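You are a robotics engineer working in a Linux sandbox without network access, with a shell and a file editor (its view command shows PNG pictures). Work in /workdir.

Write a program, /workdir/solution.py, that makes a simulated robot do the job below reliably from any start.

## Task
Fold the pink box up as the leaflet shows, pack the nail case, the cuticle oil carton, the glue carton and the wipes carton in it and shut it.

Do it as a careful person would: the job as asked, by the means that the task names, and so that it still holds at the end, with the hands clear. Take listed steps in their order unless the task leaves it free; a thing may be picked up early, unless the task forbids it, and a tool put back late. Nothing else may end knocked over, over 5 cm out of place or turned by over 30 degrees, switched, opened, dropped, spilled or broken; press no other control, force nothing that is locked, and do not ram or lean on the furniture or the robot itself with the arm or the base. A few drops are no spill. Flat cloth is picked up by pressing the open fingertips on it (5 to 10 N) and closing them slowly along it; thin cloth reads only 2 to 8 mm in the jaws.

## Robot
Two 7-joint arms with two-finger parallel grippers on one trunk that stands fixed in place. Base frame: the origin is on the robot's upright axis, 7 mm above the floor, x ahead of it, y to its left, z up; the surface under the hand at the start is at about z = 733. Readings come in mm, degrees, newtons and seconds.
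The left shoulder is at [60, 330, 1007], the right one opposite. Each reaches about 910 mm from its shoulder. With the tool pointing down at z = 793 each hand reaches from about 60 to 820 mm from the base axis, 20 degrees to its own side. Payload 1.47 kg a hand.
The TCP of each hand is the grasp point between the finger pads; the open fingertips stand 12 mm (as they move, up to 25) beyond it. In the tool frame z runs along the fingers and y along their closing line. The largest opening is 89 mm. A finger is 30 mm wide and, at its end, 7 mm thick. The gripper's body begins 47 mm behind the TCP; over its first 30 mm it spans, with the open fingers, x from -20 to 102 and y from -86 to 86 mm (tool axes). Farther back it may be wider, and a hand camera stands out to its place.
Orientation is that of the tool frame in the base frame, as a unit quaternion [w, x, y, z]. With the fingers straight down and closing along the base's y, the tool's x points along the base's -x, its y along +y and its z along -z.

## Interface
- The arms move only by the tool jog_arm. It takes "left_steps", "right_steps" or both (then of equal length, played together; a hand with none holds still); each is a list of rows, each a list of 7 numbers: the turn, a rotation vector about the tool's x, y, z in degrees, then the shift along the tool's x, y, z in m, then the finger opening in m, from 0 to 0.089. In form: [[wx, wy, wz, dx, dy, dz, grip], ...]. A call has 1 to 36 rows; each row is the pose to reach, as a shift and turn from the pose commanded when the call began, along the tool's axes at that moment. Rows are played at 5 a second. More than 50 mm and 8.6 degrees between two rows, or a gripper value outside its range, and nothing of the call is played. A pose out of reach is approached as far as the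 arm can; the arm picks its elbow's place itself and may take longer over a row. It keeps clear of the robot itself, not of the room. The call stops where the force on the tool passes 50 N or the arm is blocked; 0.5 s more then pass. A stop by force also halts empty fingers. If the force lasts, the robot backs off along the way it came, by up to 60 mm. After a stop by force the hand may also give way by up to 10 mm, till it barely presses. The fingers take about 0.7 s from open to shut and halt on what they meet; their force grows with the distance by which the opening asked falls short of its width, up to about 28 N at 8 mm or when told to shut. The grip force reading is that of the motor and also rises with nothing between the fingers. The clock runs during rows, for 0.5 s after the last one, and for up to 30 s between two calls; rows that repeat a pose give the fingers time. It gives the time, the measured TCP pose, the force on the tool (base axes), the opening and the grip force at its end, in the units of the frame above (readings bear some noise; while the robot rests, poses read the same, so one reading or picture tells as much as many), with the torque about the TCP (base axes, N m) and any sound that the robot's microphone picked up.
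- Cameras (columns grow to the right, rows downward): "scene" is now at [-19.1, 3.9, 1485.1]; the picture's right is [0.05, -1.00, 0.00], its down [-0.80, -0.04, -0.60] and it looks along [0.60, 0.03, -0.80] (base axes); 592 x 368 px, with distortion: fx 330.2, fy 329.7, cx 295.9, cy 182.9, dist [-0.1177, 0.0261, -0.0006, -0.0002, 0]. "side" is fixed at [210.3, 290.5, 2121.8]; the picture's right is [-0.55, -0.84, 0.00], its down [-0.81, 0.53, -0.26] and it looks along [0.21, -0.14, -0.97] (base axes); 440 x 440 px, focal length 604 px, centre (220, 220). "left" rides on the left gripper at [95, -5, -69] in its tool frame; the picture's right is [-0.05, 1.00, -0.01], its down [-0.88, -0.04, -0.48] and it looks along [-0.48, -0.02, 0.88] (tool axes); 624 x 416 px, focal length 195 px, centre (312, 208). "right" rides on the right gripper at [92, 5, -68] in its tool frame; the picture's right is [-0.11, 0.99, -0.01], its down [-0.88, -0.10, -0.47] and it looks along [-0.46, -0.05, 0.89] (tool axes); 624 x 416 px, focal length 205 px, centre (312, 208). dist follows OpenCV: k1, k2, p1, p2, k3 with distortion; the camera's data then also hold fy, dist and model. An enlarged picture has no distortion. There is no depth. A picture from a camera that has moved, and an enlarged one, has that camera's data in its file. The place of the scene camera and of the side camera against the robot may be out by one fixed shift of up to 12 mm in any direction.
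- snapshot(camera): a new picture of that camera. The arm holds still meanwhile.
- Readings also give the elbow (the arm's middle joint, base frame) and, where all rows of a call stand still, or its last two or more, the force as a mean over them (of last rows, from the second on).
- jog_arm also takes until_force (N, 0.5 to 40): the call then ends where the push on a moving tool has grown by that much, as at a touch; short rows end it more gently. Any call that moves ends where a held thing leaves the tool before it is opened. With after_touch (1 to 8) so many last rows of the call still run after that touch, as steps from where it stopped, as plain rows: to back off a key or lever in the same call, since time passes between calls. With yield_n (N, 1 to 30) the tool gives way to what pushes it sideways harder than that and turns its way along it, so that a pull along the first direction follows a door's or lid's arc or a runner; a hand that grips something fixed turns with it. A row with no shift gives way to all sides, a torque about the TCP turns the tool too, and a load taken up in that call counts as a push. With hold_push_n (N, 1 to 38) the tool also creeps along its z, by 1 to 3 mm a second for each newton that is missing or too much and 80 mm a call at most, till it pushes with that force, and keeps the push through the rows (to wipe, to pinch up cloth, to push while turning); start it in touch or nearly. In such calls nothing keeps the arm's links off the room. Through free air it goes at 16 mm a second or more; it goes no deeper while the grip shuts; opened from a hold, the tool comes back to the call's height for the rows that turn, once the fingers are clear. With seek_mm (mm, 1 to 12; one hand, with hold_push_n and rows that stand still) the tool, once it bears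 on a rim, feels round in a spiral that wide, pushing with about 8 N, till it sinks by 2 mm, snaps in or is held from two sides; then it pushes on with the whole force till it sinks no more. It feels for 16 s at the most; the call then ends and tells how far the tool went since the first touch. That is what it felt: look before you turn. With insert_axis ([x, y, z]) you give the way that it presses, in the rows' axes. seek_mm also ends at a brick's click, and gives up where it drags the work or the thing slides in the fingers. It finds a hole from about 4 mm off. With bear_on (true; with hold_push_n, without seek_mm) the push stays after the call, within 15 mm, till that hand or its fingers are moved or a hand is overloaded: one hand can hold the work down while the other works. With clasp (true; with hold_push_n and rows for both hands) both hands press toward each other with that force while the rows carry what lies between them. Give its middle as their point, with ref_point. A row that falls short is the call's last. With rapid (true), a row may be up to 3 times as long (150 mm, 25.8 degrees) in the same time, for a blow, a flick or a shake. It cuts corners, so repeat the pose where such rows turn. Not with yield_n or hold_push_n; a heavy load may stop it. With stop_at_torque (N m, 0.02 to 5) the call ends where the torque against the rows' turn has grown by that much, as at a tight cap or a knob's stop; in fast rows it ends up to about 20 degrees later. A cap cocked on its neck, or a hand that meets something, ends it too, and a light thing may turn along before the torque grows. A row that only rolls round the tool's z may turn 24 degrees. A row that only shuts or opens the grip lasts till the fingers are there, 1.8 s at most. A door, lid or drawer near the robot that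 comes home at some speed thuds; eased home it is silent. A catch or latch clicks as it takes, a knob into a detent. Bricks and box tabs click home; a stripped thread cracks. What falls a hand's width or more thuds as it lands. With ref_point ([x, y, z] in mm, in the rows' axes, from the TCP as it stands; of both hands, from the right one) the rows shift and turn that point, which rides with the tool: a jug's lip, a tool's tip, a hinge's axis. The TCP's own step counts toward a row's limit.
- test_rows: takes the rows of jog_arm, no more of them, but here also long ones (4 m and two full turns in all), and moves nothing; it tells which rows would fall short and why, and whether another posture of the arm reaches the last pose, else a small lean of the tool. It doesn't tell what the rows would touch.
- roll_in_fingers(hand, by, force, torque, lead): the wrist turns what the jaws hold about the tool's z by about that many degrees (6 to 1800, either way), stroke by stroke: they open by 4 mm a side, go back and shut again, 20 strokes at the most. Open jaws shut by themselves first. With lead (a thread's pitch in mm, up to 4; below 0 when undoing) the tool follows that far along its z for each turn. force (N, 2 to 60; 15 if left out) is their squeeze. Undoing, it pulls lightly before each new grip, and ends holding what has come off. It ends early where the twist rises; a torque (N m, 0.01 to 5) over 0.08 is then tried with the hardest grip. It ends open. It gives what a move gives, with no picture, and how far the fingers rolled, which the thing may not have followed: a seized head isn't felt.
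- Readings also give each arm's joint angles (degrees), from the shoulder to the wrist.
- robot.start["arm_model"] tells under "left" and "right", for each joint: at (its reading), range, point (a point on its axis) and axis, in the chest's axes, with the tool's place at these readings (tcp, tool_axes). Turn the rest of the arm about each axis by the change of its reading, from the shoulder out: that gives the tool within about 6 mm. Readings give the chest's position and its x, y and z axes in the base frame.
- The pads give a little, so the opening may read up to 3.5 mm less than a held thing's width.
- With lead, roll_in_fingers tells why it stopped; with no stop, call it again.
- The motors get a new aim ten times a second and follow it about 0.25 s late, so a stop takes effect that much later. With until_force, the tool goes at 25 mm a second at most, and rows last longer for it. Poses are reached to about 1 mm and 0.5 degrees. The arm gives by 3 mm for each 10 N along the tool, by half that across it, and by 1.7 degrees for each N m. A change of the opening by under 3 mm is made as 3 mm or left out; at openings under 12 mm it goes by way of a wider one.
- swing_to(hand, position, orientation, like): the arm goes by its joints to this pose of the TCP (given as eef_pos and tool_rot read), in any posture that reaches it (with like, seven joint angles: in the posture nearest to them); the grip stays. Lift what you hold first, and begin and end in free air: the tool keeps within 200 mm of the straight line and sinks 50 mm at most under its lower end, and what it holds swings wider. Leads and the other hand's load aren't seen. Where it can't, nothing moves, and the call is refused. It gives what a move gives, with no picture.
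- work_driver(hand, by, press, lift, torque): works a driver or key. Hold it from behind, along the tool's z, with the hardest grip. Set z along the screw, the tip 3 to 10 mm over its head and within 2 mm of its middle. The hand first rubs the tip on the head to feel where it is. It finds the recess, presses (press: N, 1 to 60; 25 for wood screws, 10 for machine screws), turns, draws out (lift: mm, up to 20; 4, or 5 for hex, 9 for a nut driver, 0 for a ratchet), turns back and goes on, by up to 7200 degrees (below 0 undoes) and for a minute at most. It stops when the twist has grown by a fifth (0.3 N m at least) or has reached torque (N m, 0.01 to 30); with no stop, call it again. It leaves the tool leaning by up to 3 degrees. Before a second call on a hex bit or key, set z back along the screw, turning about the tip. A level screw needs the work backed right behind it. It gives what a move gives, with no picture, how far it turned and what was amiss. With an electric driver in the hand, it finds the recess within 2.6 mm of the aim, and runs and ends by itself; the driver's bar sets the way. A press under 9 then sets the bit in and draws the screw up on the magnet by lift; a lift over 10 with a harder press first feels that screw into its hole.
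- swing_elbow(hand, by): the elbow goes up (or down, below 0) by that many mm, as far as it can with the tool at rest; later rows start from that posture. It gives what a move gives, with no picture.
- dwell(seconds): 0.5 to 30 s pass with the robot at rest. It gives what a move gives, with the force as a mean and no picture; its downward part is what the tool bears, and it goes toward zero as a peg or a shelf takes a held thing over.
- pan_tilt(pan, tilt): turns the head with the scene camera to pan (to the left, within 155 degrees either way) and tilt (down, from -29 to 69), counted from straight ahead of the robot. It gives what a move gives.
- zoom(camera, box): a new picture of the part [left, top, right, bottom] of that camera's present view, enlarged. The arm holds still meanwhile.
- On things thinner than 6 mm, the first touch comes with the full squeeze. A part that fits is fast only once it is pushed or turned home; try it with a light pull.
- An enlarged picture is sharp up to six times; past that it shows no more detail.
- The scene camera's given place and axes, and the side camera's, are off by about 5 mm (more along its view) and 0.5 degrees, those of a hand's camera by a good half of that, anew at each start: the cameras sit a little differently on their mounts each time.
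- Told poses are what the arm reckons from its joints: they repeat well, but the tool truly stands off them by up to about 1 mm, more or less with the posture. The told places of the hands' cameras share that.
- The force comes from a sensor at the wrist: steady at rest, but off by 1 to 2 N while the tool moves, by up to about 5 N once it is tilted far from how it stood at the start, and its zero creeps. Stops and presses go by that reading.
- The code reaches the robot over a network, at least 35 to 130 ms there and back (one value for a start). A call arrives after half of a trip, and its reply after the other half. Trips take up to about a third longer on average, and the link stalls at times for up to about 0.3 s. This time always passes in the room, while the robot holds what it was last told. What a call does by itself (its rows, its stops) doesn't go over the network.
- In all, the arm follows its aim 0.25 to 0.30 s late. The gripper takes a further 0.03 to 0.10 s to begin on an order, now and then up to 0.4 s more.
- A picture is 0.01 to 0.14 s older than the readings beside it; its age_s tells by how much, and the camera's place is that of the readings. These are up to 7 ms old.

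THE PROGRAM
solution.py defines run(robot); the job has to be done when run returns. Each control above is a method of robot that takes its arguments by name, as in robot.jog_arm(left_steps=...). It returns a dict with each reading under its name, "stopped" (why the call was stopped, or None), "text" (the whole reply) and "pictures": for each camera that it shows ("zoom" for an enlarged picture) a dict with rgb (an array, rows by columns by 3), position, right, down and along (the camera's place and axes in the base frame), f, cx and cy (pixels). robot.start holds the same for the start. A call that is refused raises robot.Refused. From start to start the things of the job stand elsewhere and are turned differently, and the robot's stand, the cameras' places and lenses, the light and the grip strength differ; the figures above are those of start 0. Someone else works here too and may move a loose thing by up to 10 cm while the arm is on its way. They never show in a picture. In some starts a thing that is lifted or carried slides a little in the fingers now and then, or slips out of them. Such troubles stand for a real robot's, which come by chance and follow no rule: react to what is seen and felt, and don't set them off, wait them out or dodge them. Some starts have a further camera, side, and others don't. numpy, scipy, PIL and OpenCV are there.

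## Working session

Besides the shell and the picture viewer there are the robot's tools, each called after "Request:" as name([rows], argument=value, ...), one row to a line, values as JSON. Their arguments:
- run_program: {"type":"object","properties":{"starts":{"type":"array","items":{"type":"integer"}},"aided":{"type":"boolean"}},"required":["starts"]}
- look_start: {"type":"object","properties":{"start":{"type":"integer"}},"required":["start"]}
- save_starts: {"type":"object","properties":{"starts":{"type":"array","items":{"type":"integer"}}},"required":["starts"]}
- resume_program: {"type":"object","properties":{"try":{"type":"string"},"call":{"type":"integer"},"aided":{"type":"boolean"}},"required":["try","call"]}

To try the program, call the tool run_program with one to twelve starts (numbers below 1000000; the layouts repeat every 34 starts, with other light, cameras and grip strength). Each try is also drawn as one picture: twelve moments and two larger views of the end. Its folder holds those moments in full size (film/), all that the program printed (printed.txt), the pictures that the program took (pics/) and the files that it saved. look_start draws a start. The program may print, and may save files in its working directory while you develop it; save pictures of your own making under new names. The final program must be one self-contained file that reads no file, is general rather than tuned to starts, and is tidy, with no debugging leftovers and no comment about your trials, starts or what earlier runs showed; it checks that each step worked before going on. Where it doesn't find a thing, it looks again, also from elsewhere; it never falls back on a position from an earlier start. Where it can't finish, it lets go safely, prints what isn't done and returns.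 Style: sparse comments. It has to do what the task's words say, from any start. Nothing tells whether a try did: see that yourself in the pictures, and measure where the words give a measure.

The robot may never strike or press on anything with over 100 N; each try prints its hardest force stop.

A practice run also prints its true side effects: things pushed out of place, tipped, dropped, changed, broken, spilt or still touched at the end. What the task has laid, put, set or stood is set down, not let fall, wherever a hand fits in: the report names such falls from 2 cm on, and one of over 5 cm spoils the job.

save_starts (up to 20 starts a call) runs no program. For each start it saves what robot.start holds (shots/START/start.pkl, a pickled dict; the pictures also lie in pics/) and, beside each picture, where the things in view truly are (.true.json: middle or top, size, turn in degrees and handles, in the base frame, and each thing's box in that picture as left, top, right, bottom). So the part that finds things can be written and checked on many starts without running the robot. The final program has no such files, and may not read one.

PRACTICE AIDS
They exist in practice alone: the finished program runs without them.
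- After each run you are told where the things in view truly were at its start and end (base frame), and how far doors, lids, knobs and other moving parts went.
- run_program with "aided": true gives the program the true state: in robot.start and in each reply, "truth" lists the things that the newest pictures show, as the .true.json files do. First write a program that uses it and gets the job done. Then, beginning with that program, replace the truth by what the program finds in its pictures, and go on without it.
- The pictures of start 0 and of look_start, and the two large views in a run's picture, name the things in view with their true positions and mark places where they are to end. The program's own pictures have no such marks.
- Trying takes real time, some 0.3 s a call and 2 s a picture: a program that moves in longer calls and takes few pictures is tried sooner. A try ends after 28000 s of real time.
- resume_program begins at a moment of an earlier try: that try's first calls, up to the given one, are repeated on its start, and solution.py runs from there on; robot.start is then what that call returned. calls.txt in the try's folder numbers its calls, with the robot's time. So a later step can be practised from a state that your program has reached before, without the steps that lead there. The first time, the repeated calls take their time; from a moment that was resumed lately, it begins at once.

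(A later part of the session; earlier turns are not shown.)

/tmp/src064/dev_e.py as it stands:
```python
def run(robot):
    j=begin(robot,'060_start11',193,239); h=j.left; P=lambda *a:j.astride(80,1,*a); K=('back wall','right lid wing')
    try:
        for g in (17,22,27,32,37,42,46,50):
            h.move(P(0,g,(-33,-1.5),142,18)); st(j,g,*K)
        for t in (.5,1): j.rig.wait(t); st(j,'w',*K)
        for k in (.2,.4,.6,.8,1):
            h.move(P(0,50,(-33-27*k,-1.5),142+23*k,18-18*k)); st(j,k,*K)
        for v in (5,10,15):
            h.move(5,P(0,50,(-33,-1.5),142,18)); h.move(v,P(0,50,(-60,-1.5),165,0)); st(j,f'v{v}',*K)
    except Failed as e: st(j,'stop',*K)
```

```bash
cd /workdir && cat src/7_fold.py
```

```text
# ---------------------------------------------------------------- folding

class Bench:
    """What all steps share: the robot, the eyes and a hand that holds the box down."""

    def __init__(self, robot):
        self.rig = Rig(robot)
        self.left, self.right = self.rig.hands
        self.eyes = Eyes(self.rig)
        self.table = self.pinned = None
        self.retries, self.lid_in_hand = 0, False

    @property
    def box(self):
        return self.eyes.box

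    def height(self, above):
        return self.box.origin[2] + above

    def touching(self, hand, point, lean, across, length, most):
        """The hand with the edge of a fingertip at this point, leaning towards the lid.

        Where it would not reach, it also rolls back towards the robot, about the edge's near end.
        """
        box = self.box
        for roll in range(most + 1):
            R = box.R @ rot(X, lean) @ rot(Y, -roll) @ frame(-Z, X)
            p = box.at(*point) - PAD * box.u - R @ vec(-PAD, across, length)
            if hand.chain.stretch(p, R) < -15:
                break
        return p, R

    def pin(self, hand, spot, lean, force=32):
        """Hold the box down at a spot."""
        def pose():
            return self.touching(hand, spot, lean, NAIL * np.sign(lean), tip(0), 16)

        if self.pinned == (hand, spot) and hand.force[2] > force / 2:
            return
        self.unpin()
        for _ in range(3):
            p, R = pose()
            hand.fly(p + 30 * Z, R, 0, over=self.height(105))
            self.eyes.look()
            if norm(pose()[0] - p) < 5:
                hand.bear_on(*pose(), force)
                self.pinned = hand, spot
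                return
        raise Failed('the box keeps moving')

    def unpin(self):
        self.pinned = None
        for hand in self.rig.hands:
            hand.let_go()

    def stand_by(self, hand, u, v, z=150):
        hand.fly(*hand.chain.ease(self.box.at(u, v, z), frame(-Z, self.box.u)), over=self.height(110))

    def withdraw(self):
        """Take both hands off the work, the one that holds it down last."""
        self.pinned, self.lid_in_hand = None, False
        for hand in sorted(self.rig.hands, key=lambda hand: hand.press is not None):
            with contextlib.suppress(Failed):
                hand.let_go()
                if hand.loaded:
                    hand.shift(-100 * Z, 4, until_force=3)
                    hand.release()
                p, R = hand.pos, hand.R
                hand.move(5, (p, R), (p, R, hand.opening + 12 * (1 < hand.opening < 75)))
                if p[2] < self.height(300):
                    back, R = hand.chain.ease(p - (70 if p[2] > self.height(90) else 35) * R[:, 2], R)
                    hand.move(15, (back, R), 25, hand.chain.ease(vec(*back[:2], max(back[2], self.height(140))), R))

    def parking(self, hand, shift=0):
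        return vec(560, 330 if hand is self.left else -170, 1130) + shift, frame(vec(0.4, 0, -1), X)

    def park(self, shift=0):
        self.rig.together(*(hand.route(*self.parking(hand, shift)) for hand in self.rig.hands))

    def untwist(self):
        """Bring the elbow of a free arm back up if it has drifted far to one side."""
        for hand in self.rig.hands:
            if hand.press is None and not self.lid_in_hand and abs(hand.read('joint angles')[2]) > 65:
                with contextlib.suppress(Failed):
                    hand.fly(*self.parking(hand), over=self.height(150))
                hand.swing(*self.parking(hand))


class Setup(Bench):
    def survey(self):
        rig, eyes = self.rig, self.eyes
        for hand in rig.hands:
            hand.swing(*self.parking(hand))
        eyes.find_blank()
        middle = self.box.at(0, 80, 0)
        eyes.face(middle - 120 * Y)
        overviews = [eyes.snapshot('left'), eyes.snapshot('right')]
        for y in (-350, 250):
            corners = [middle + vec(x, y + side, 0) for x in (-250, 330) for side in (-300, 300)]
            overviews.append(eyes.zoom(eyes.scene, corners))
        views = overviews + [eyes.zoom(eyes.scene, self.box.corners())]
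        x, y, z = min(middle[0], 540), middle[1], self.height(190)
        for left, right, lean in ((75, -70, 0.4), (-30, 35, 0.1)):
            rig.together(
                self.left.route(vec(x, y + 110, z), frame(vec(lean, 0, -1), rot(Z, left) @ X), OPEN),
                self.right.route(vec(x, min(y - 240, 160), z), frame(vec(lean, 0.1, -1), rot(Z, right) @ X), OPEN))
            rig.wait(0.5)
            views += [eyes.snapshot('left'), eyes.snapshot('right')]
        eyes.calibrate(views, 8, (25, 15, 7, 3))
        self.feel_table()
        eyes.calibrate(views, 0.01, (5, 2))
        self.table = Table(overviews, self.box)

    def feel_table(self):
        hand, box = self.left, self.box
        p = box.at(0, 0, CARD + tip(0))
        hand.fly(p + 14 * Z, frame(-Z, X), 0, over=self.height(60))
        if not hand.move(2, (p - 12 * Z,), until_force=3):
            raise Failed('the table was not felt')
        level = hand.pos[2] - tip(0) - CARD - 0.2
        hand.shift(90 * Z)
        if abs(self.eyes.look().box.local(hand.pos)[:2]).max() > 80:
            raise Failed('the box was moved')
        self.eyes.box = Box(vec(*box.origin[:2], level), box.yaw)

    def slide(self):
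        """Bring the blank to where both hands can work on it."""
        tolerance, gain = 6, np.inf
        for _ in range(12):
            self.eyes.look()
            plan = Planner(self.rig, self.table, self.box)
            tolerance, gain = tolerance + 15 * (plan.gain > 0.9 * gain), plan.gain
            if gain < tolerance or not plan.path:
                return
            self.stroke([self.box] + plan.path)
        raise Failed('the flat box could not be slid into reach')

    def track(self, hand, spot, turn, path):
        """The hand's poses at a spot of the blank, for as long as it can follow the path."""
        poses = []
        for box in path:
            p, (x, y, _) = box.at(*spot), rot(Z, box.yaw + turn).T
            away = p - hand.chain.shoulder
            for lean in range(0, 41, 4):
                R = rot(x, lean * np.sign(away @ y)) @ frame(-Z, x)
                tcp = p - tip(0) * R[:, 2] + NAIL * abs(R[2, 1]) * Z
                if reached := hand.chain.stretch(tcp, R) < -12:
                    break
            free = self.table.inside(p) > 8 and self.table.clearance(p) > 50 and self.table.clearance(p + 105 * x) > 0
            easy = p[0] > 300 and norm(away[:2]) > 295 and abs(wrap(heading(x) - heading(away))) < 140
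            if not (reached and free and easy):
                break
            poses.append((tcp, R))
        return poses

    def choose_spots(self, path):
        """Where to set the two fingertips: in facing notches of the outline, or else on the card."""
        notches = [(vec(s * u, v, 0), turn + flip) for s in (-1, 1) for flip in (0, -180)
                   for u, v, turn in ((116.5, 149.7, 0), (101, -154.2, 0), (90.2, -165, 90))]
        faces = [(vec(u, v, CARD), turn) for u in (-55, 55) for v in (-165, -55, 55, 195, 275) for turn in (-90, 0, 90)]
        options = []
        for spots, part, share in ((notches, path, 1), (faces, path[:5], 0.3)):
            tracks = ([(spot, self.track(hand, spot, turn, part)) for spot, turn in spots] for hand in self.rig.hands)
            for (a, left), (b, right) in itertools.product(*tracks):
                gaps = vec(*(p[1] - q[1] + 70 * (min(P[1, 0], 0) - max(Q[1, 0], 0))
                             for (p, P), (q, Q) in zip(left, right)))
                length = (gaps > 110).cumprod().sum()
                if length > 1 and norm(a - b) > 220 and (a[2] or a[0] * b[0] < 0):
                    ease = 0.1 * (left[0][1][0, 0] + right[0][1][0, 0]) - abs(gaps[0] - 290) / 1000
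                    options.append((share * (length - 1 + ease), (a, b), (left[:length], right[:length])))
        if not options:
            raise Failed('the flat box is out of reach')
        return max(options, key=lambda option: option[0])[1:]

    def stroke(self, path):
        """Take the blank along the path with a fingertip of each hand, as far as they can."""
        approaches, ways = [], []
        for hand, spot, track in zip(self.rig.hands, *self.choose_spots(path)):
            path, (points, turns) = path[:len(track)], zip(*track)
            play = np.sign(spot) * (10, 4, 0) * (spot[2] == 0)
            first, last = points[0] + path[0].R @ play, points[-1] + path[-1].R @ play / 2
            press = hand.give @ Z * (-14 if spot[2] else -1.5)
            smooth = [points[0], *ndimage.uniform_filter1d(points, 3, 0)[1:-1], points[-1]]
            approaches.append(hand.route(first + 60 * Z, turns[0], 0))
            ways.append([15, (first + 6 * Z,), (), (first + Z,), (first + press,), 8, *zip(smooth + press, turns),
                         (), (), (last,), (last + 4 * Z,), 30, (last + 80 * Z,)])
        self.rig.together(*approaches)
        self.eyes.look()
        if norm(self.box.origin - path[0].origin) + 3 * abs(self.box.yaw - path[0].yaw) < 4:
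            self.rig.together(*ways)
            self.eyes.box = path[-1]


class Walls(Bench):
    def side(self, s):
        hand, name = self.left, ('side', s)
        if not self.pinned:
            hand.fly(self.box.at(s * 90, 110, 120), frame(-Z, self.box.v), OPEN, over=self.height(110))
        self.pin(self.right, (0, -25, CARD), 35)
        if self.box.angles[name] < 12:
            self.lift_side(s)
        out, rest = s * self.box.u, self.box.angles[name]
        R, finger = self.side_grip(s)
        hinge, length = self.box.at(s * SIDE_U, 35, 0) - finger, SIDE_END - SIDE_U
        beside = hinge + out * (length + 6) + 4 * Z
        hand.fly(beside, R, OPEN, over=self.height(85) * (norm(hand.pos - beside) > 40))
        give, overlap = hand.give, min(12, length * sincos(rest)[0] - 3)

        def pushing(angle):
            sin, cos = sincos(angle)
            across = cos * Z - sin * out
            if angle < 90:
                grip = give @ (cos * out + sin * Z) * 7 * cos ** 2
                return hinge + out * (length * cos + 1.5 * sin) + Z * max(length * sin - overlap, 3) - grip, across
            return hinge + (length - 9) * (cos * out + sin * Z) + 1.5 * (Z - across), across

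        # The crease keeps only about six tenths of the fold, and needs a few seconds to set.
        over = 151 + 3 * min(self.retries, 3) * (rest > 60)
        hand.move(6, pushing(rest)[:1], (),
                  *[(p + 5 * give @ across,) for p, across in map(pushing, [*np.arange(rest + 4, over - 2, 8), over])])
        p, across = pushing(over)
        for _ in range(3):
            hand.move(2, (hand.aim[0] + give @ across * ((p - hand.pos) @ across) / (across @ give @ across),), ())
        self.rig.wait(7)
        hand.move(10, (p + 25 * out + 22 * Z,), (p + 50 * out + 22 * Z,), (p + 50 * out + 55 * Z,),
                  30, (p + 30 * out + 100 * Z,))
        ears = ('ear', s, -1), ('ear', s, 1)
        self.eyes.look(*({name: angle, **dict.fromkeys(ears, ear)}
                         for angle, ear in ((89, -24), (78, -10), (55, -1), (25, -1), (0, 0))))
        self.expect(name, 85, 100)

    def side_grip(self, s):
        R = frame(-Z - 0.065 * s * self.box.u, self.box.v)
        return R, R @ vec(0, s * OPEN / 2, tip(OPEN))

    def lift_side(self, s):
        """Raise a flat side wall by friction on its cut edge, far enough to get a finger under it."""
        hand, out, push = self.left, s * self.box.u, 17 + 2 * min(self.retries, 2)
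        R, finger = self.side_grip(s)
        hinge, length = self.box.at(s * SIDE_U, 35, 0) - finger, SIDE_END - SIDE_U
        hand.fly(hinge + out * (length + 5) + 60 * Z, R, OPEN, over=self.height(75))
        felt = hinge + hand.meet_edge(hinge + out * length, out, push, self.edge_depth())
        give, way = hand.give, []
        for angle in np.degrees(np.cumsum(np.r_[0, 0.8 + 0.12 * np.arange(21)]) / length):
            sin, cos = sincos(angle)
            along, across = cos * out + sin * Z, cos * Z - sin * out
            way.append((felt + length * along + give @ (5.5 * min(1, angle / 16) * across - push * along),))
        hand.move(6, *way)
        hand.move(10, (felt + (length + 8) * along,), (felt + (length + 8) * out + (length * sin + 4) * Z,),
                  (felt + (length + 8) * out + 15 * Z,))
        self.eyes.look({('side', s): 20}, {('side', s): 0})
        self.expect(('side', s), 12, 40)

    def edge_depth(self):
        return -0.8 if self.retries % 2 else 1.5

    def expect(self, name, low, high):
        if not low <= self.box.angles[name] <= high:
            raise Failed(f'it stands at {self.box.angles[name]:.0f} degrees')

    def ear(self, s, t):
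        hand, name = self.left, ('ear', s, t)
        self.pin(self.right, *(((0, -25, CARD), 35) if t > 0 else ((0, -178, CARD), 35, 20)))
        box = self.box
        R, hinge, over = frame(-Z, box.v), vec(s * SIDE_U, t * EAR_V, 9), self.height(85)

        def pose(angle, radius, jaw, opening, lead=0.0):
            sin, cos = sincos(angle)
            pad = hinge + vec(s * (1.5 * cos - radius * sin + lead), t * (radius * cos + 1.5 * sin + PAD), 0)
            return hand.chain.ease(box.at(*pad) + jaw * s * opening / 2 * box.u + tip(opening) * Z, R, opening)

        def outer(angle):
            return pose(angle, 42, -1, 45)

        def inner(angle, opening=55):
            return pose(angle, 38, 1, opening, 12 * np.clip((100 - angle) / 20, 0, 1))

        if box.angles[name] < 35:
            hand.fly(*pose(0, 42, -1, 60, 38), over=over)
            hand.move(12, *map(outer, range(0, 91, 10)), (), (), 20, outer(60), outer(30))
        first = 55 if box.angles[name] > 74 else 15
        hand.fly(*inner(first), over=over)
        last = 160 + 3 * min(self.retries, 3) * (box.angles[name] > 74)
        gap = 38 * sincos(last)[0] + CARD
        hand.move(12, *map(inner, range(first + 9, 125, 12)), (), inner(140, 28 + gap / 2), inner(last, gap), ())
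        self.rig.wait(3)
        hand.move(30, inner(120, 40), inner(100, 50), inner(80), inner(55), (), 20, (inner(55)[0] + 80 * Z,))
        self.eyes.look(*({name: angle} for angle in (92, 78, 45, 105, 10, -24)))
        self.expect(name, 85, 104)

    def walk_under(self, hand, t, length, low, push):
        """Raise the front (t = -1) or the lid (t = 1) a little by its edge, then roll the
        finger so that its pad reaches below the edge. Gives the pose that follows the edge."""
        box = self.box
        out, hinge = t * box.v, box.at(PAD, t * WALL_V, 0)
        upright, give = frame(-Z - 0.045 * out, box.u), np.zeros((3, 3))

        def pose(angle, force, yaw, roll, rolled=1, lean=0):
            sin, cos = sincos(angle)
            along, across = cos * out + sin * Z, cos * Z - sin * out
            R = rot(box.u, -t * lean) @ rot(Z, -t * yaw) @ rot(box.v, -roll) @ upright
            edge = hinge + along * (length - 2.5 * min(1, (angle / 20) ** 2)) - 2 * PAD * rolled * box.u
            finger = vec(PAD - 2 * PAD * rolled, -t * OPEN / 2, tip(OPEN) - 11 * rolled)
            return edge - R @ finger + give @ (150 / length * min(1, angle / 16) * across - force * along), R

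        p, R = pose(0, 0, 3, 0, 0)
        hand.fly(p + 5 * out + 60 * Z, R, OPEN, over=self.height(100))
        hinge = hinge + hand.meet_edge(p, out, push, self.edge_depth())
        give = hand.give
        hand.move(20, *[pose(k * low, push, 3, 0, 0) for k in (0, 0.05, 0.1, 0.2, 0.3, 0.45, 0.6, 0.8, 1)],
                  *[pose(low, push, 3, roll, 0) for roll in range(3, 22, 3)],
                  pose(low, push, 0, 21, 0), pose(low, 6.5, -3, 21), pose(low, 6, -5, 21))
        if hand.force @ out < 2.5:
            raise Failed("the finger slipped off the card's edge")
        return pose

    @staticmethod
    def on_roll(front, top, inner, radius):
        """A point on the outer face of the inner wall, and the way it folds."""
        def ray(angle):
            return vec(0, -sincos(angle)[1], sincos(angle)[0])

        angle = front + top + inner
        point = vec(0, -WALL_V, 1.5) + 48 * ray(front) + 7 * ray(front + top) + radius * ray(angle)
        return point - 1.5 * ray(angle + 90), ray(angle + 90)

    def pin_for_front(self):
        if self.pinned != (self.left, (0, 45, CARD)):
            self.unpin()
            self.stand_by(self.left, 0, 70, 110)
            self.stand_by(self.right, 15, -190, 110)
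            self.pin(self.left, (0, 45, CARD), -24, 24)

    def look_at_front(self, *guesses):
        self.eyes.look(*(dict(zip(('front', 'top', 'inner'), guess)) for guess in guesses))

    def front_wall(self):
        hand = self.right
        self.pin_for_front()
        if self.box.angles['front'] < 7:
            pose = self.walk_under(hand, -1, -FRONT_END - WALL_V, 10, 8)
            hand.move(20, *[pose(angle, 6, -5, 21) for angle in range(12, 61, 3)])
            off = pose(60, 0, -5, 21)[0] + 12 * self.box.R @ vec(0, -0.5, 0.87)
            hand.move(15, (off,), (off - 60 * self.box.v,))
            self.look_at_front((16, 12, 12), (8, 6, 6), (28, 14, 14), (0, 0, 0))
            self.expect('front', 5, 60)
        box = self.box

        def pushing(front, top, inner, force, lean):
            point, across = self.on_roll(front, top, inner, 34)
            return self.jaws(point, lean, 0, force * across, -NAIL)

        p, R, _ = pushing(10, 5, 5, 0, 30)
        hand.move(20, (p - 25 * box.v + 40 * Z, R, 0), 15, (p - 25 * box.v,), (p,), 12,
                  *[pushing(a, 10, 9, 1.5, 30 - a / 5) for a in range(12, 91, 6)], (), (), 8,
                  *[pushing(90, 0.65 * a, 0.35 * a, 3.5, max(0, 12 - a / 5)) for a in range(25, 96, 10)])
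        self.rig.wait(3)
        hand.move(15, *[pushing(*angles, 0, 15) for angles in ((85, 40, 20), (60, 35, 20), (45, 25, 15))],
                  30, (box.at(0, -175, 120),))
        self.look_at_front((51, 54, 26), (45, 40, 20), (60, 60, 30), (30, 20, 15), (16, 12, 12))
        self.expect('front', 35, 75)

    def jaws(self, point, lean, opening, force=(0, 0, 0), offset=0):
        """The right hand astride the front wall, its outer fingertip at this point."""
        p, R = self.touching(self.right, point, lean, opening / 2 + offset, tip(opening), 35)
        return p + self.right.give @ self.box.R @ force, R, opening

    def pinch_roll(self):
        hand, jaws = self.right, self.jaws

        def rolled(angle):
            top = min(92, 0.7 * angle)
            inner = self.on_roll(90, top, angle - top, np.interp(angle, [125, 152], [37, 47]))[0]
            outer = vec(0, -93, min(38, inner[2]))
            return jaws(outer, heading((inner - outer)[1:]), norm(inner - outer), (0, 2, -4 * (angle > 75)))

        hand.move(jaws((0, -150, 100), 35, OPEN), 15, jaws((0, -150, 25), 35, OPEN),
                  10, jaws((0, -120, 28), 35, OPEN), jaws((0, -93, 38), 35, OPEN, 2 * Y))
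        hand.move(4, rolled(50), (), 30, *map(rolled, range(56, 153, 6)))
        for force in (4, 8, 12, 16, 20, 20):
            p, R, _ = jaws((0, -93, 6.5), 0, max(10, hand.opening - 12), -force * Y)
            hand.move(3, (p, R, 0), ())
            if hand.opening < 10.5:
                break
        gap = hand.opening
        p = jaws((0, -93, 7), 0, max(10, gap))[0]
        hand.move(3, (p,), ())
        if gap < 11.5:
            hand.move(4, (p - 3 * Z - 22 * hand.give @ Z,), ())
            hand.move(6, (hand.pos - Z,), ())
        hand.move((None, None, gap + 20), (), 15, (p + 55 * Z,))
        if gap >= 11.5:
            raise Failed('the inner wall does not go down')

    def roll_over(self):
        """Pinch the inner wall down over the ears, and press it until its tabs click into the base."""
        hand, home, sprung = self.right, (89.5, 82, 97), ((60, 70, 60), (51, 54, 26))
        self.pin_for_front()
        if self.rig.clicks < 2:
            self.pinch_roll()
        for u, force in ((0, 15), (-45, 22), (45, 22)):
            if self.rig.clicks < 2:
                p, R, _ = self.jaws((u, -86, 51), 0, 0)
                hand.fly(p + 10 * Z, R, 0, over=self.height(100))
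                hand.move(4, (p,), (p - force * hand.give @ Z,), (), (), 10, (p,), (p + 30 * Z,))
        self.stand_by(hand, 0, -170)
        self.look_at_front(home, *sprung)
        if self.rig.clicks < 2 and (self.retries < 3 or self.box.angles['front'] < 80):
            raise Failed('the tabs have not clicked into their slots')
        self.eyes.settle({**dict(zip(('front', 'top', 'inner'), home)), ('ear', -1, -1): 90, ('ear', 1, -1): 90})
```

```bash
cd /workdir && cat src/8_lid.py src/9_run.py
```

```text
class Lid(Walls):
    LENGTH, FLAP = FLAP_V - LID_V, FLAP_END - FLAP_V

    @staticmethod
    def on_lid(back, lid, along, flap=0, beyond=0):
        """A point on the outer face of the lid, or of its flap."""
        def ray(angle):
            return vec(0, *sincos(angle)[::-1])

        point = vec(0, WALL_V, 1.5) + 48 * ray(back) + along * ray(back + lid) - 1.5 * ray(back + lid + 90)
        return point + beyond * ray(back + lid + flap)

    def behind_lid(self, point, lean, overlap=0):
        """The open hand with its rear pad at this point."""
        R = self.box.R @ rot(X, -lean) @ frame(-Z, X)
        return self.box.at(*point) - R @ vec(0, -OPEN / 2, tip(OPEN) - overlap), R, OPEN

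    def hook(self, point):
        hand, (p, R, _) = self.left, self.behind_lid(point, 40, 14)
        hand.fly(*hand.chain.ease(p + 30 * self.box.v + 70 * Z, R, OPEN), over=p[2] + 70)
        hand.move(15, (p + 30 * self.box.v, R), (p,))

    def astride(self, back, s, roll, opening, spot, along, slant=12, dip=0):
        """The hand that comes along the lid from its free end, one finger on either face.

        The inner corner of the outside pad is at `spot`, counted from the hinge of wing s
        outwards and towards the lid's inner face. The hand rolls about that hinge.
        """
        box, u = self.box, s * X
        _, d, n = rot(X, back).T
        corner = vec(0, WALL_V, 1.5) + (48 + along) * d + (WING_U + spot[0]) * u + spot[1] * n
        _, d, n = rot(X, back + dip).T
        sin, cos = sincos(roll)
        across, wide = sin * u + cos * n, cos * u - sin * n
        sin, cos = sincos(slant)
        z, wide = -cos * d - sin * wide, cos * wide - sin * d
        gap = max(opening, CARD)
        return box.at(*corner + PAD * wide + gap / 2 * across - tip(gap) * z), box.R @ frame(z, s * wide), opening

    def amid_lid(self, back, opening, along=165, depth=-1.5, dip=0):
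        return self.astride(back, 1, 0, opening, (-WING_U - PAD, depth), along, 0, dip)

    def look_at_lid(self):
        angles = [(0, 0), (10, 1), (18, 1), (26, 1), (35, 1), (60, 55), (75, 55), (87, 60), (87, 78), (87, 92)]
        angles += [(45, lid) for lid in range(1, 60, 8)]
        flap = min(self.box.angles['flap'], 54)
        self.eyes.look({}, *({'back': back, 'lid': lid, 'flap': 87 if lid > 70 else flap} for back, lid in angles))

    def raise_lid(self):
        """Fold up the back wall. The lid springs back, so it stays leaning on a finger."""
        hand, spot = self.left, (0, 40, CARD)
        if self.lid_in_hand:
            return
        if self.pinned != (self.right, spot):
            self.unpin()
        hand.fly(*hand.chain.ease(self.box.at(0, 250, 260), frame(-Z, self.box.u), OPEN), over=self.height(260))
        self.look_at_lid()
        self.pin(self.right, spot, 36, 28)
        back, lid, flap = (self.box.angles[name] for name in ('back', 'lid', 'flap'))

        def edge(angle):
            return self.on_lid(angle, lid, self.LENGTH, flap, self.FLAP * (flap < 12))

        if back < 5:
            pose, back = self.walk_under(hand, 1, FLAP_END - WALL_V, 5, 7), 25
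            hand.move(20, *[pose(5, 6, -5, roll) for roll in (14, 7, 0)],
                      *[pose(5 + 2 * k, 6 - 0.6 * k, k / 2 - 5, 0, lean=4 * k) for k in range(1, 11)])
        else:
            back = max(5, back - 7)
            self.hook(edge(back))
        hand.move(20, *[self.behind_lid(edge(angle), 40, 14) for angle in np.arange(back + 3, 50, 4)],
                  12, self.amid_lid(54, OPEN), self.amid_lid(58, 50),
                  30, *[self.amid_lid(angle, 50) for angle in range(60, 96, 5)])
        self.rig.wait(3)
        hand.move(20, self.amid_lid(88, 50), self.amid_lid(80, 50))
        self.eyes.look({'back': 76, 'lid': 5}, {'back': 30}, {'back': 12}, {'back': 0})
        self.expect('back', 65, 90)
        for name in [('wing', -1), ('wing', 1), 'flap'] * bool(self.retries):
            self.eyes.look({}, *({name: angle} for angle in (0, 25, 50, 72, 92)))
        self.lid_in_hand = True

    @staticmethod
    def on_wing(angle, radius, off=1.5):
        sin, cos = sincos(angle)
        return vec(radius * cos + off * sin, radius * sin - off * cos)

    def turn_wing(self, s):
        """Pinch the flat wing and turn it in as far as the fingers can go."""
        hand, start = self.left, self.box.angles['wing', s]

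        def pose(angle, opening=0, back=80, radius=10):
            return self.astride(back, s, -angle, opening, self.on_wing(angle, radius), 136)

        hand.move(15, self.astride(80, s, 0, 50, (0, -1.5), 162), *[pose(start, opening) for opening in (30, 15, 0, 0)])
        if not 1.5 < hand.opening < 6:
            raise Failed('the wing is not between the fingers')
        hand.move(*map(pose, (*np.arange(start, 95, 7), 99, 99, 99, *range(99, 49, -7))))
        hand.move(10, pose(50, 0, 72), pose(50, 0, 64), pose(50, 16, 64), (), hand.chain.ease(*pose(50, 16, 64, 52)))
        self.eyes.box = self.box.folded({('wing', s): 51, 'back': 30, 'lid': 1})
        self.lid_in_hand = False

    def wing(self, s):
        """Squeeze the wing flat against the lid, so that it springs back to a right angle."""
        hand, name = self.left, ('wing', s)
        self.raise_lid()
        if self.box.angles[name] < 30:
            self.turn_wing(s)
            self.raise_lid()
        if self.box.angles[name] > 86:
            return

        def pose(opening, u, along, slant=18):
            return self.astride(80, s, 0, opening, (u, -1.5), along, slant)

        def pinching(angle, opening=None):
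            far = self.on_wing(angle, 31)
            near = vec(min(-8, far[0]), -1.5)
            return self.astride(80, s, heading((far - near)[::-1]), opening or norm(far - near), near, 143)

        for gap in (14, 13, 12):
            first = max(self.box.angles[name], 47) - 15
            hand.move(15, pose(50, -9, 165, 12), pose(50, -9, 143), 5, pose(56, -9, 143),
                      pinching(first, 56), (), pinching(first), (), *map(pinching, np.arange(110, first, -9)[::-1]))
            if norm(hand.force) > 10:
                raise Failed('the finger is caught on the wing')
            hand.move(pinching(120), 4, *[pose(opening, -33, 142) for opening in (27, 23, 19, gap, gap)])
            self.rig.wait(3)
            hand.move(3, pose(30, -33, 142), 6, pose(50, -26, 165), pose(50, -45, 165, 0))
            self.eyes.look(*({name: angle} for angle in (91, 78, 62, 46, 28, 0)))
            if not 30 < self.box.angles[name] < 86:
                break
        self.expect(name, 83, 103)

    def flap(self):
        """Crease the flap only part of the way: its spring is what keeps the lid shut."""
        hand = self.left
        self.raise_lid()

        def pose(angle, opening=0, radius=14, depth=-1.5, back=35):
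            sin, cos = sincos(angle)
            return self.amid_lid(back, opening, self.LENGTH + radius * cos - depth * sin, radius * sin + depth * cos, angle)

        start = self.box.angles['flap']
        hand.move(20, *[self.amid_lid(back, 50) for back in range(80, 49, -5)],
                  8, *[pose(start, opening, back=50) for opening in (30, 15, 0, 0)])
        if not 1.5 < hand.opening < 6:
            raise Failed('the flap is not between the fingers')
        hand.move(*[pose(a, back=max(35, 50 - (a - start) / 3)) for a in np.linspace(start, 105, 16)[1:]])
        hand.move(15, *map(pose, range(98, 55, -7)), pose(56, 25, depth=-12), (), pose(56, 25, 70, -12))
        self.lid_in_hand = False
        self.eyes.look(*({'back': back, 'lid': 1, 'flap': flap} for flap in (54, 30) for back in (34, 28, 41)))
        self.expect('flap', 44, 70)
        self.eyes.settle({name: angle for name, angle in self.box.angles.items() if name not in ('back', 'lid')})

    def shut(self):
        """Push the lid over with the rear finger, and tuck in the flap with the other."""
        hand = self.left
        self.park()
        self.look_at_lid()
        self.pin(self.right, (50, -89.5 + self.retries % 2, 51), 50, 33)
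        rest, creased = self.box.angles['back'], self.box.angles['lid']

        def pose(angle, along, lean, upright=90, overlap=0):
            back = min(angle - creased, upright)
            return self.behind_lid(self.on_lid(back, angle - back, along) - PAD * X, lean, overlap)

        def pushing(angle):
            if angle <= 50:
                return pose(angle, self.LENGTH, 40, overlap=14)
            return pose(angle, np.interp(angle, [50, 120, 148], [159, 153, 128]), np.interp(angle, [50, 105], [42, 2]))

        def tucking(angle, tilt, flap):
            sin, cos = sincos(tilt)
            depth, end = OPEN * sin - 1.5, 40 * vec(*sincos(flap))
            beyond = end[1] - (depth - end[0]) * sin / cos if depth > end[0] else depth * end[1] / end[0]
            along = self.LENGTH + 1.6 + beyond - OPEN * cos
            return pose(angle, along, 180 - angle - tilt, np.interp(angle, [148, 180], [86, 88]))

        start = rest + creased
        if start < 50:
            self.hook(self.on_lid(rest, creased, self.LENGTH) - PAD * X)
        else:
            hand.fly(*pushing(min(start, 150) - 12), over=self.height(290))
        hand.move(*map(pushing, np.arange(min(start, 140), 148, 4)))
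        for stage in ((148, 28, 50), (148, 34, 66), (148, 38, 82), (148, 40, 100), (150, 33, 102),
                      (153, 27, 104), (157, 21, 108), (163, 15, 116), (167, 15, 116), (170, 15, 114)):
            hand.move(5, tucking(*stage), turn=3)
            if norm(hand.force) > 15:
                raise Failed('the lid jams')
        hand.move(5, *[pose(angle, 88, 0, 88) for angle in (173, 177, 181)], (), (), turn=3)
        hand.move(10, (hand.aim[0] + 10 * Z,), (hand.aim[0] + 100 * Z + 100 * self.box.v,))
        self.unpin()
        self.stand_by(self.right, 0, -190)
        self.rig.wait(8)
        self.eyes.box = self.box.folded({'back': 87, 'lid': 93, 'flap': 86})
        self.look_at_lid()
        if self.box.angles['back'] + self.box.angles['lid'] < 177.5:
            raise Failed('the lid came up again')


# ---------------------------------------------------------------- packing

class Packing(Walls):
    LIFT = 62 * Z

    def __init__(self, robot):
        super().__init__(robot)
        self.items = things_to_pack()

    def views_round(self, point, span, *hands):
        corners = point + lifted(grid((-span, span), (-span, span)), 0)
        views = [self.eyes.scene] + [self.eyes.snapshot(hand.name) for hand in hands]
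        return [self.eyes.zoom(view, corners) for view in views]

    def find_items(self, first):
        """Look for one item, all over the table if need be, then for the others round it."""
        self.unpin()
        self.park(50 * (self.retries % 3) * vec(-1, -1, 0))
        spots = [vec(560, y, self.height(0)) for y in (-150, 250, -500)]
        if not any(first.locate(self.views_round(spot, 260, *self.rig.hands), spot, 330, 2)
                   for spot in [first.centre] * (first.centre is not None) + spots):
            raise Failed(f'the {first.name} is nowhere in sight')
        views = self.views_round(first.centre, 200 + 30 * self.retries, *self.rig.hands)
        for item in self.items:
            if not item.packed and not item.locate(views, first.centre, 300, 2) and item.centre is None:
                raise Failed(f'the {item.name} is nowhere in sight')

    def draw_near(self):
        """Draw the box by its front wall until the right hand can reach into all of it."""
        box, hand, table = self.box, self.right, self.table
        shifts = lifted(grid(range(-150, 51, 10), range(-250, 1, 10)).reshape(-1, 2), 0)
        rim = lifted(grid(np.linspace(-90, 90, 9), np.linspace(-95, 135, 9)), 0).reshape(-1, 3) @ box.R.T + box.origin
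        swept = rim + shifts[:, None] * np.linspace(0.2, 1, 8)[:, None, None, None]
        room = np.min([table.clearance(swept) - 22] + [item.distance(swept) - 45 for item in self.items], (0, 1, 3))
        room = np.minimum(room, table.inside(swept[-1]).min(1) - min(15, table.inside(rim).min()))
        stretch = hand.chain.stretch(box.at(35, 48, 35) + shifts, frame(-Z, X))
        shift = shifts[(np.maximum(stretch + 20, 0) + 0.2 * norm(shifts) - 20 * np.minimum(room, 0)).argmin()]
        if norm(shift) < 25:
            return
        self.step_aside(self.left)
        p, R, _ = self.jaws((0, -92, 27), 0, 11)
        hand.fly(p + 40 * Z, R, 40, over=self.height(100))
        if norm(self.eyes.look().box.origin - box.origin) > 6:
            raise Failed('the box was moved')
        hand.move(10, (p,), (p, R, 20), (p, R, 7), (), 8, (p + shift,), (), (None, None, 40), (),
                  15, (p + shift + 70 * Z,))
        self.eyes.box = Box(box.origin + shift, box.yaw, box.angles)
        self.eyes.look()

    def step_aside(self, hand):
        spot = vec(520, 520 if hand is self.left else -420, 1130)
        if norm(hand.pos - spot) > 20:
            hand.fly(spot, frame(vec(0.4, 0, -1), X), over=self.height(150))

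    def plan_carry(self, item):
        """Choose the hand and its orientations at the item and at the item's place in the box."""
        slot, options = self.box.at(*item.slot[:2], 0), []
        for hand, flip, turn, pitch in itertools.product(self.rig.hands, (0, 180), (0, 180), range(-39, 40, 3)):
            grasp = rot(Z, flip) @ frame(-Z, X) @ rot(Y, pitch)
            cost = abs(pitch) + 8 * (hand is self.left)
            for p, yaw in ((item.centre, item.yaw), (slot, self.box.yaw + item.slot[2] + turn)):
                R = rot(Z, yaw) @ grasp
                cost += 5 * max(0, hand.chain.stretch(p + 90 * Z - 17 * R[:, 2], R) - 3)
                cost += (wrap(heading(R[:, 0]) - heading(p - hand.chain.shoulder)) / 60) ** 2
            options.append((cost, hand, grasp, turn))
        return min(options, key=lambda option: option[0])[1:]

    def grasp_at(self, item, R):
        """The TCP and opening that have the fingers beside the item's long sides, clear of its neighbours."""
        axes = rot(Z, item.yaw).T[:2]
        shifts = np.arange(-18, 19, 2)
        backs = grid(np.linspace(-PAD, PAD, 11), vec(-1, 1) * (item.width / 2 + 12))
        backs = item.centre + (backs + shifts[:, None, None, None] * vec(1, 0)) @ axes
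        room = np.min([other.distance(backs) for other in self.items if other is not item], (0, 2))
        best = (np.minimum(room.min(1), 10) - 0.15 * abs(shifts)).argmax()
        gaps = np.clip(room[best] / 2, 2.5, 6)
        p = item.centre + vec(shifts[best], (gaps[1] - gaps[0]) / 2) @ axes - (tip(item.width) - 7) * R[:, 2]
        return vec(*p[:2], self.height(8) - tip(item.width) * R[2, 2] + PAD * abs(R[2, 0])), item.width + gaps.sum()

    def sight(self, item, hand, span=140):
        if not item.locate(self.views_round(item.centre, span - 30, hand), item.centre, span):
            raise Failed(f'the {item.name} is not where it was expected')

    def pick(self, item):
        for _ in range(5):
            hand, grasp, turn = self.plan_carry(item)
            self.step_aside(self.left if hand is self.right else self.right)
            R, centre, yaw = rot(Z, item.yaw) @ grasp, item.centre, item.yaw
            hand.fly(self.grasp_at(item, R)[0] + 55 * Z, R, item.width + 16, over=self.height(110))
            self.sight(item, hand, 170)
            item.yaw = yaw + wrap(item.yaw - yaw, 180)
            if norm(item.centre - centre) < 12 and abs(item.yaw - yaw) < 10:
                break
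        else:
            raise Failed(f'the {item.name} keeps moving')
        R = rot(Z, item.yaw) @ grasp
        p, opening = self.grasp_at(item, R)
        hand.move(15, (p + 32 * Z, R, opening), ())
        if hand.move(4, (p,), until_force=4):
            if hand.pos[2] > p[2] + max(4, item.usual[2] - 15):
                raise Failed(f'a finger met something above the {item.name}')
            hand.shift(2 * Z)
        for squeeze in (-0.5, 2.8, 6, 9.2, 12.4):
            hand.move((None, None, item.width - squeeze), ())
            if hand.read('gripper_force') > 5:
                break
        else:
            raise Failed(f'the {item.name} is not between the fingers')
        hand.loaded = True
        return hand, turn

    def set_down(self, hand, p):
        """Lower the held item until it rests, and let go if that is about at p."""
        hand.move(12, (p + 35 * Z,), ())
        hand.move(3, (p - 8 * Z,), until_force=3)
        if hand.pos[2] > p[2] + 11:
            raise Failed('the item met something on its way down')
        hand.release()
        hand.move(12, (p + self.LIFT,), 30, hand.chain.ease(p + 1.5 * self.LIFT, hand.aim[1]))

    def carry(self, item, hand, turn):
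        source, R, _ = hand.aim

        def placing():
            spin = rot(Z, self.box.yaw + item.slot[2] + turn - item.yaw)
            return self.box.at(*item.slot[:2], 0) + spin @ (source - item.centre), spin @ R

        try:
            hand.shift(self.LIFT, 12)
            for _ in range(3):
                p, Q = placing()
                hand.move(25, *hand.route(p + self.LIFT, Q))
                self.eyes.look()
                if norm(placing()[0] - p) < 2.5:
                    break
            self.set_down(hand, placing()[0])
        except Failed:
            if hand.loaded:
                hand.fly(source + self.LIFT, R, over=(source + self.LIFT)[2])
                self.set_down(hand, source)
            raise
        item.centre = self.box.at(*item.slot[:2], 0)
        self.sight(item, hand, 100)

    def lies_well(self, item):
        """Whether the item is clear of the wings and the flap and, at first, also in its own place."""
        u, v, _ = self.box.local(item.corners()).T
        in_place = norm(vec(u.mean(), v.mean()) - item.slot[:2]) < 9
        return abs(u).max() < 78 and -68 < v.min() < v.max() < 87 and (in_place or self.retries > 2)

    def pack(self, item):
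        if self.retries:
            self.find_items(item)
        self.eyes.look()
        if self.retries < 4 or not self.lies_well(item):
            self.carry(item, *self.pick(item))
        if not self.lies_well(item):
            raise Failed(f'the {item.name} does not lie in its place')
        item.packed = True


# ---------------------------------------------------------------- the job

class Job(Setup, Lid, Packing):
    def steps(self):
        ends = ((-1, 'near'), (1, 'far'))
        steps = [('find the box', self.survey), ('bring the box into reach', self.slide)]
        steps += [(f'fold up the {end} side wall', self.side, s) for s, end in ends]
        steps += [(f'fold in the {end} back ear', self.ear, s, 1) for s, end in ends[::-1]]
        steps += [(f'fold in the {end} front ear', self.ear, s, -1) for s, end in ends]
        steps += [('fold up the front wall', self.front_wall), ('roll the inner wall over', self.roll_over)]
        steps += [('fold up the back wall', self.raise_lid)]
        steps += [(f'fold in the {end} wing of the lid', self.wing, s) for s, end in ends[::-1]]
        steps += [('fold in the flap', self.flap), ('find the items', self.find_items, self.items[1])]
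        steps += [('bring the box to the items', self.draw_near)]
        steps += [(f'pack the {item.name}', self.pack, item) for item in self.items]
        return steps + [('shut the lid', self.shut), ('move the hands clear', self.park)]

    def attempt(self, step, *arguments):
        for self.retries in range(6):
            try:
                if self.table:
                    self.untwist()
                step(*arguments)
                return True
            except Failed as error:
                print('Trouble:', error)
                self.withdraw()
        return False

    def do(self, steps):
        for done, (_, *step) in enumerate(steps):
            if not self.attempt(*step):
                print('Not done:', '; '.join(title for title, *_ in steps[done:]))
                return
        print('The box is folded, packed and shut.')


def run(robot):
    job = Job(robot)
    job.do(job.steps())
```

```bash
cd /workdir && cat src/dev_e.py src/dev_rec.py src/rs.sh; cat dev/click.py dev/s.py dev/calls.py dev/ed.py; ls runs 2>/dev/null | tail -20; ls
```

```text
def run(robot):
    j=begin(robot,'073_start93',174,180); hand=j.right; K=('front wall','wall top','inner wall')
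    def s(m): _pr(m,np.round(j.box.local(hand.pos),1),'g%.1f/%.0f'%(hand.opening,hand.read('gripper_force')),np.round(hand.force@j.box.R),[REC.T['pink box '+x]['now'] for x in K],j.rig.clicks)
    hand.aim=(hand.pos-hand.give@hand.force,hand.R,0)
    j.rig.wait(8); s('start'); gap=hand.opening
    for f in (15,25,33):
        hand.move(5,j.jaws((0,-93,4),0,10,(0,-8,-f))[:1],()); s(f)
    hand.move((None,None,13),(),()); s('open')
    hand.move(6,(hand.pos,),(),(None,None,30),(),15,(hand.pos+55*Z,)); s('off')

import pickle,time
np.set_printoptions(precision=1,suppress=True,linewidth=200)
_log=open('log.txt','w')
def log(*a): print(*a,file=_log,flush=True)
class Rec:
    def __init__(s,robot):
        s.r=robot; s.start=robot.start; s.Refused=robot.Refused; s.f=open('rec.pkl','wb'); s.T={}; s.fresh={}; s.n=0; s.put('start',{},s.start)
    def put(s,name,kw,r):
        r['n']=s.n; pickle.dump((name,kw,r),s.f); s.f.flush()
        if r.get('truth'): s.fresh={t['name']:t for t in r['truth']}; s.T.update(s.fresh)
        if r.get('stopped'): log('  stopped:',r['stopped'][:260])
    def __getattr__(s,name):
        def f(**kw):
            r=getattr(s.r,name)(**kw); s.n+=1; s.put(name,kw,r); return r
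        return f
NAMES={'left side':('side',-1),'right side':('side',1),'left back ear':('ear',-1,1),'right back ear':('ear',1,1),'left front ear':('ear',-1,-1),'right front ear':('ear',1,-1),'front wall':'front','wall top':'top','inner wall':'inner','back wall':'back','lid':'lid','left lid wing':('wing',-1),'right lid wing':('wing',1),'lid flap':'flap'}
SH=lambda k:''.join(w[0] for w in k.upper().split()) if ' ' in k else 'LID'
_look=Eyes.look
def look(s,*g):
    t=time.process_time(); old=s.box; fit=_look(s,*g); r=s.rig.robot; b=s.box; T=r.T.get('pink box')
    a=' '.join(f"{SH(k)}={b.angles[n]:.0f}"+(f"/{r.T['pink box '+k]['now']:.0f}" if 'pink box '+k in r.T else '') for k,n in NAMES.items() if abs(b.angles[n]-old.angles[n])>2.5)
    e=(b.origin+1.5*Z-T['centre'],round(float(b.yaw-T['yaw']),1)) if T else (b.origin,round(float(b.yaw),1))
    bad=fit.support()<.42 or (T and (abs(e[0]).max()>2.5 or abs(e[1])>1.2))
    if a or bad or norm(b.origin-old.origin)>2.5: log(f' look#{r.n}'+' BAD'*bool(bad)+' MOVED'*bool(norm(b.origin-old.origin)>28),*e,f'moved {norm(b.origin-old.origin):.0f} sup {fit.support():.2f} cpu {time.process_time()-t:.1f}',a)
    return fit
Eyes.look=look
_loc=Item.locate
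def locate(s,views,around,span,needed=1):
    ok=_loc(s,views,around,span,needed); t=REC.T.get(s.name)
    if ok and t:
        e=np.r_[(s.centre-t['centre'])@rot(Z,s.yaw)[:,:2],wrap(s.yaw-t['yaw']-90*(s.name[0]=='n'),180),s.length-max(t['size'][:2]),s.width-min(t['size'][:2])]
        if abs(e*(1,1,1,.4,.7)).max()>(3 if span<200 else 8): log(f' see#{REC.n}',s.name[:4],e)
    return ok
Item.locate=locate
_att=Job.attempt
def attempt(s,step,*a):
    k=[(x[1],x[2:]) for x in s.steps()].index((step,a)); n=REC.n; e=s.eyes
    log(f"== {step.__name__}{[getattr(x,'name',x) for x in a] or ''} #{n} t{s.rig.reply['time_s']:.0f}",*[int(v) for v in (*s.box.origin[:2],s.box.yaw)]*(step.__name__ in('slide','raise_lid','shut')))
    if k>1: pickle.dump(dict(k=k,start={x:s.rig.robot.start[x] for x in('arm_model',)},cams={x:(c.error,c.white) for x,c in e.cameras.items()},box=(s.box.origin,s.box.yaw,s.box.angles),scene=e.scene.data,table={**s.table.__dict__,'room':np.float16(s.table.room)},
        pinned=s.pinned and (s.pinned[0].name,s.pinned[1]),lid=s.lid_in_hand,settled=e.settled,hands=[(h.aim,h.press) for h in s.rig.hands],items=[{x:y for x,y in i.__dict__.items() if x in('centre','yaw','length','width','packed')} for i in s.items],T=REC.T),open(f'state{n}.pkl','wb'))
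    return _att(s,step,*a)
Job.attempt=attempt
_pr=print
def print(*a,**k): _pr(*a,**k) if k else log('!!',*a)
def resumed(robot,path,n):
    S=pickle.load(open(path,'rb')); robot.start.update(S['start']); robot.start['pictures']={'scene':S['scene']}; j=Job(REC); e=j.eyes; REC.n=n; REC.T={**S['T'],**REC.T}
    for x,c in e.cameras.items(): c.error,c.white=S['cams'][x]
    e.box=Box(*S['box']); e.scene=e.view('scene',S['scene']); j.table=Table.__new__(Table); j.table.__dict__=S['table']; j.table.room=np.float32(j.table.room); j.lid_in_hand=S['lid']; e.settled=S.get('settled',set())
    if S['k']>9: e.settle({'front':89.5,'top':82,'inner':97})
    j.pinned=S['pinned'] and (getattr(j,S['pinned'][0]),S['pinned'][1])
    for h,x in zip(j.rig.hands,S['hands']): h.aim,h.press=x
    for i,x in zip(j.items,S['items']): i.__dict__.update(x)
    return j,S['k']
RESUME=UPTO=None
def run(robot):
    global REC
    if RESUME and 'left_eef_pos' not in robot.start: robot.start.update(robot.dwell(seconds=0.5)); extra=1
    else: extra=0
    REC=Rec(robot)
    j,k=resumed(robot,f'/workdir/runs/{RESUME[0]}/state{RESUME[1]}.pkl',RESUME[1]+extra) if RESUME else (Job(REC),0)
    j.do(j.steps()[k:UPTO and k+UPTO])
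def begin(robot,tr,state,n):
    global REC
    if 'left_eef_pos' not in robot.start: robot.start.update(robot.dwell(seconds=0.5)); n+=1
    REC=Rec(robot); j,k=resumed(robot,f'/workdir/runs/{tr}/state{state}.pkl',n); T=REC.T
    if state!=n:
        j.eyes.box=Box(vec(*T['pink box']['centre'][:2],j.box.origin[2]),T['pink box']['yaw'],{**j.box.angles,**{v:T['pink box '+x]['now'] for x,v in NAMES.items() if 'pink box '+x in T}})
        for h in j.rig.hands: h.aim=(h.pos,h.R,h.opening*(h.opening>5))
    return j
def st(j,m,*k): log(m,*[f"{h.name[0]} {np.int32(j.box.local(h.pos).round())} g{h.opening:.0f}/{float(h.read('gripper_force')):.0f} F{np.int32((h.force@j.box.R).round())}" for h in j.rig.hands],*['%.0f'%REC.T['pink box '+x]['now'] for x in k])
#!/bin/bash
# rs.sh TRY CALL [steps]: logging build that resumes
/workdir/src/mk.sh dev_rec.py; echo "RESUME=('$1',$2); UPTO=${3:-None}" >> /workdir/solution.py
exec(open('/workdir/dev/off.py').read())
for a in sys.argv[1:]:
 for d in sorted(glob.glob(f'/workdir/runs/{a}*')):
    s=open(d+'/log.txt').read(); m=re.search(r'== roll_over #(\d+)',s); e=re.search(r'== raise_lid #(\d+)',s)
    if not m: continue
    f=open(d+'/rec.pkl','rb'); T={}; out=[]
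    while True:
        try: n,kw,r=pickle.load(f)
        except Exception: break
        T.update({t['name']:t for t in r.get('truth',[])})
        if e and r['n']>int(e.group(1)): break
        if 'right_steps' not in kw or r['n']<=int(m.group(1))+1: continue
        A=[T['pink box '+k]['now'] for k in('front wall','wall top','inner wall')]
        s='g%.0f %.0f/%.1f'%(r['right_opening'],A[1],sum(A)-270)+'*'*''.join(re.findall('heard:.*',r['text'])).count('click')
        if not out or out[-1]!=s: out.append(s)
        if '*' in s: break
    print(os.path.basename(d).replace('start',''),' | '.join(out))
# compact summary of the last N runs: only troubles, with their step
import sys,glob,re
for d in sorted(glob.glob('/workdir/runs/'+sys.argv[1]+'*')):
    out=[]; step=''; shown=None
    try: L=open(d+'/log.txt').read().splitlines()
    except OSError: L=[]
    for l in L:
        l=re.sub(r' +',' ',l).replace('[ ','[').replace(' ]',']').strip()
        if l.startswith('=='): step=l[3:].replace("'",'').replace(' carton',''); continue
        if l.startswith('!!') or ('BAD' in l and 'survey' not in step) or 'MOVED' in l or l.startswith('see') or (l.startswith('stopped') and 'left the tool' not in l and 'changed by as' not in l):
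            if 'packed and shut' in l: out.append('OK '+step.split()[-1]); continue
            if step!=shown: out.append('\n  '+step+':'); shown=step
            out.append(re.sub(r' cpu [\d.]+','',l.replace('!! Trouble:','!'))[:110]+' |')
    P=open(d+'/printed.txt').read().strip().splitlines()
    print(d.split('/')[-1],*out,*['\n   '+p[:150] for p in P[-8:]])
import sys,pickle,glob,numpy as np
from scipy.spatial.transform import Rotation
d=sorted(glob.glob(f'/workdir/runs/{sys.argv[1]}*'))[0]; a,b=int(sys.argv[2]),int(sys.argv[3]); keys=sys.argv[4:] 
f=open(d+'/rec.pkl','rb'); T={}; i=-1
I=lambda v:' '.join('%.0f'%x for x in v)
while True:
    try: n,kw,r=pickle.load(f)
    except EOFError: break
    i=r.get('n',i+1)
    T.update({t['name']:t for t in r.get('truth',[])})
    if not a<=i<=b or n in('snapshot','zoom'): continue
    B=T['pink box']; R=Rotation.from_euler('z',B['yaw'],degrees=True).as_matrix(); c=np.array(B['centre'])-[0,0,1.5]
    o=' '.join((k[0].upper()+str(len(v))) if k.endswith('steps') else k[:4] for k,v in kw.items() if k not in('insert_axis',))
    s=f"{i} {n[:3]} {o} t{r['time_s']:.0f} box {c[0]:.1f} {c[1]:.1f} {c[2]:.1f} {B['yaw']:.1f}"
    for h in('left','right'): s+=f" |{h[0]} {I((np.array(r[h+'_eef_pos'])-c)@R)} g{r[h+'_opening']:.0f} F {I(np.array(r[h+'_wrist_force'])@R)}"
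    s+=' '+' '.join('%.0f'%T.get('pink box '+k,{'now':-99})['now'] for k in keys)
    print(s,(r.get('stopped') or '')[:70])
def sub(f,a,b):
    f='/workdir/src/'+f; s=open(f).read(); assert s.count(a)>=1,(f,a); open(f,'w').write(s.replace(a,b,1))
def between(f,a,b,new):
    f='/workdir/src/'+f; s=open(f).read(); i=s.index(a); j=s.index(b,i) if b else len(s); open(f,'w').write(s[:i]+new+s[j:])
072_start62
072_start64
072_start65
072_start66
072_start67
072_start68
072_start69
072_start70
072_start92
072_start93
072_start95
073_start71
073_start72
073_start73
073_start75
073_start90
073_start92
073_start93
073_start95
074_start93
__pycache__
dev
pics
runs
shots
solution.py
src
src_bak_067
src_bak_071
start0
v
```

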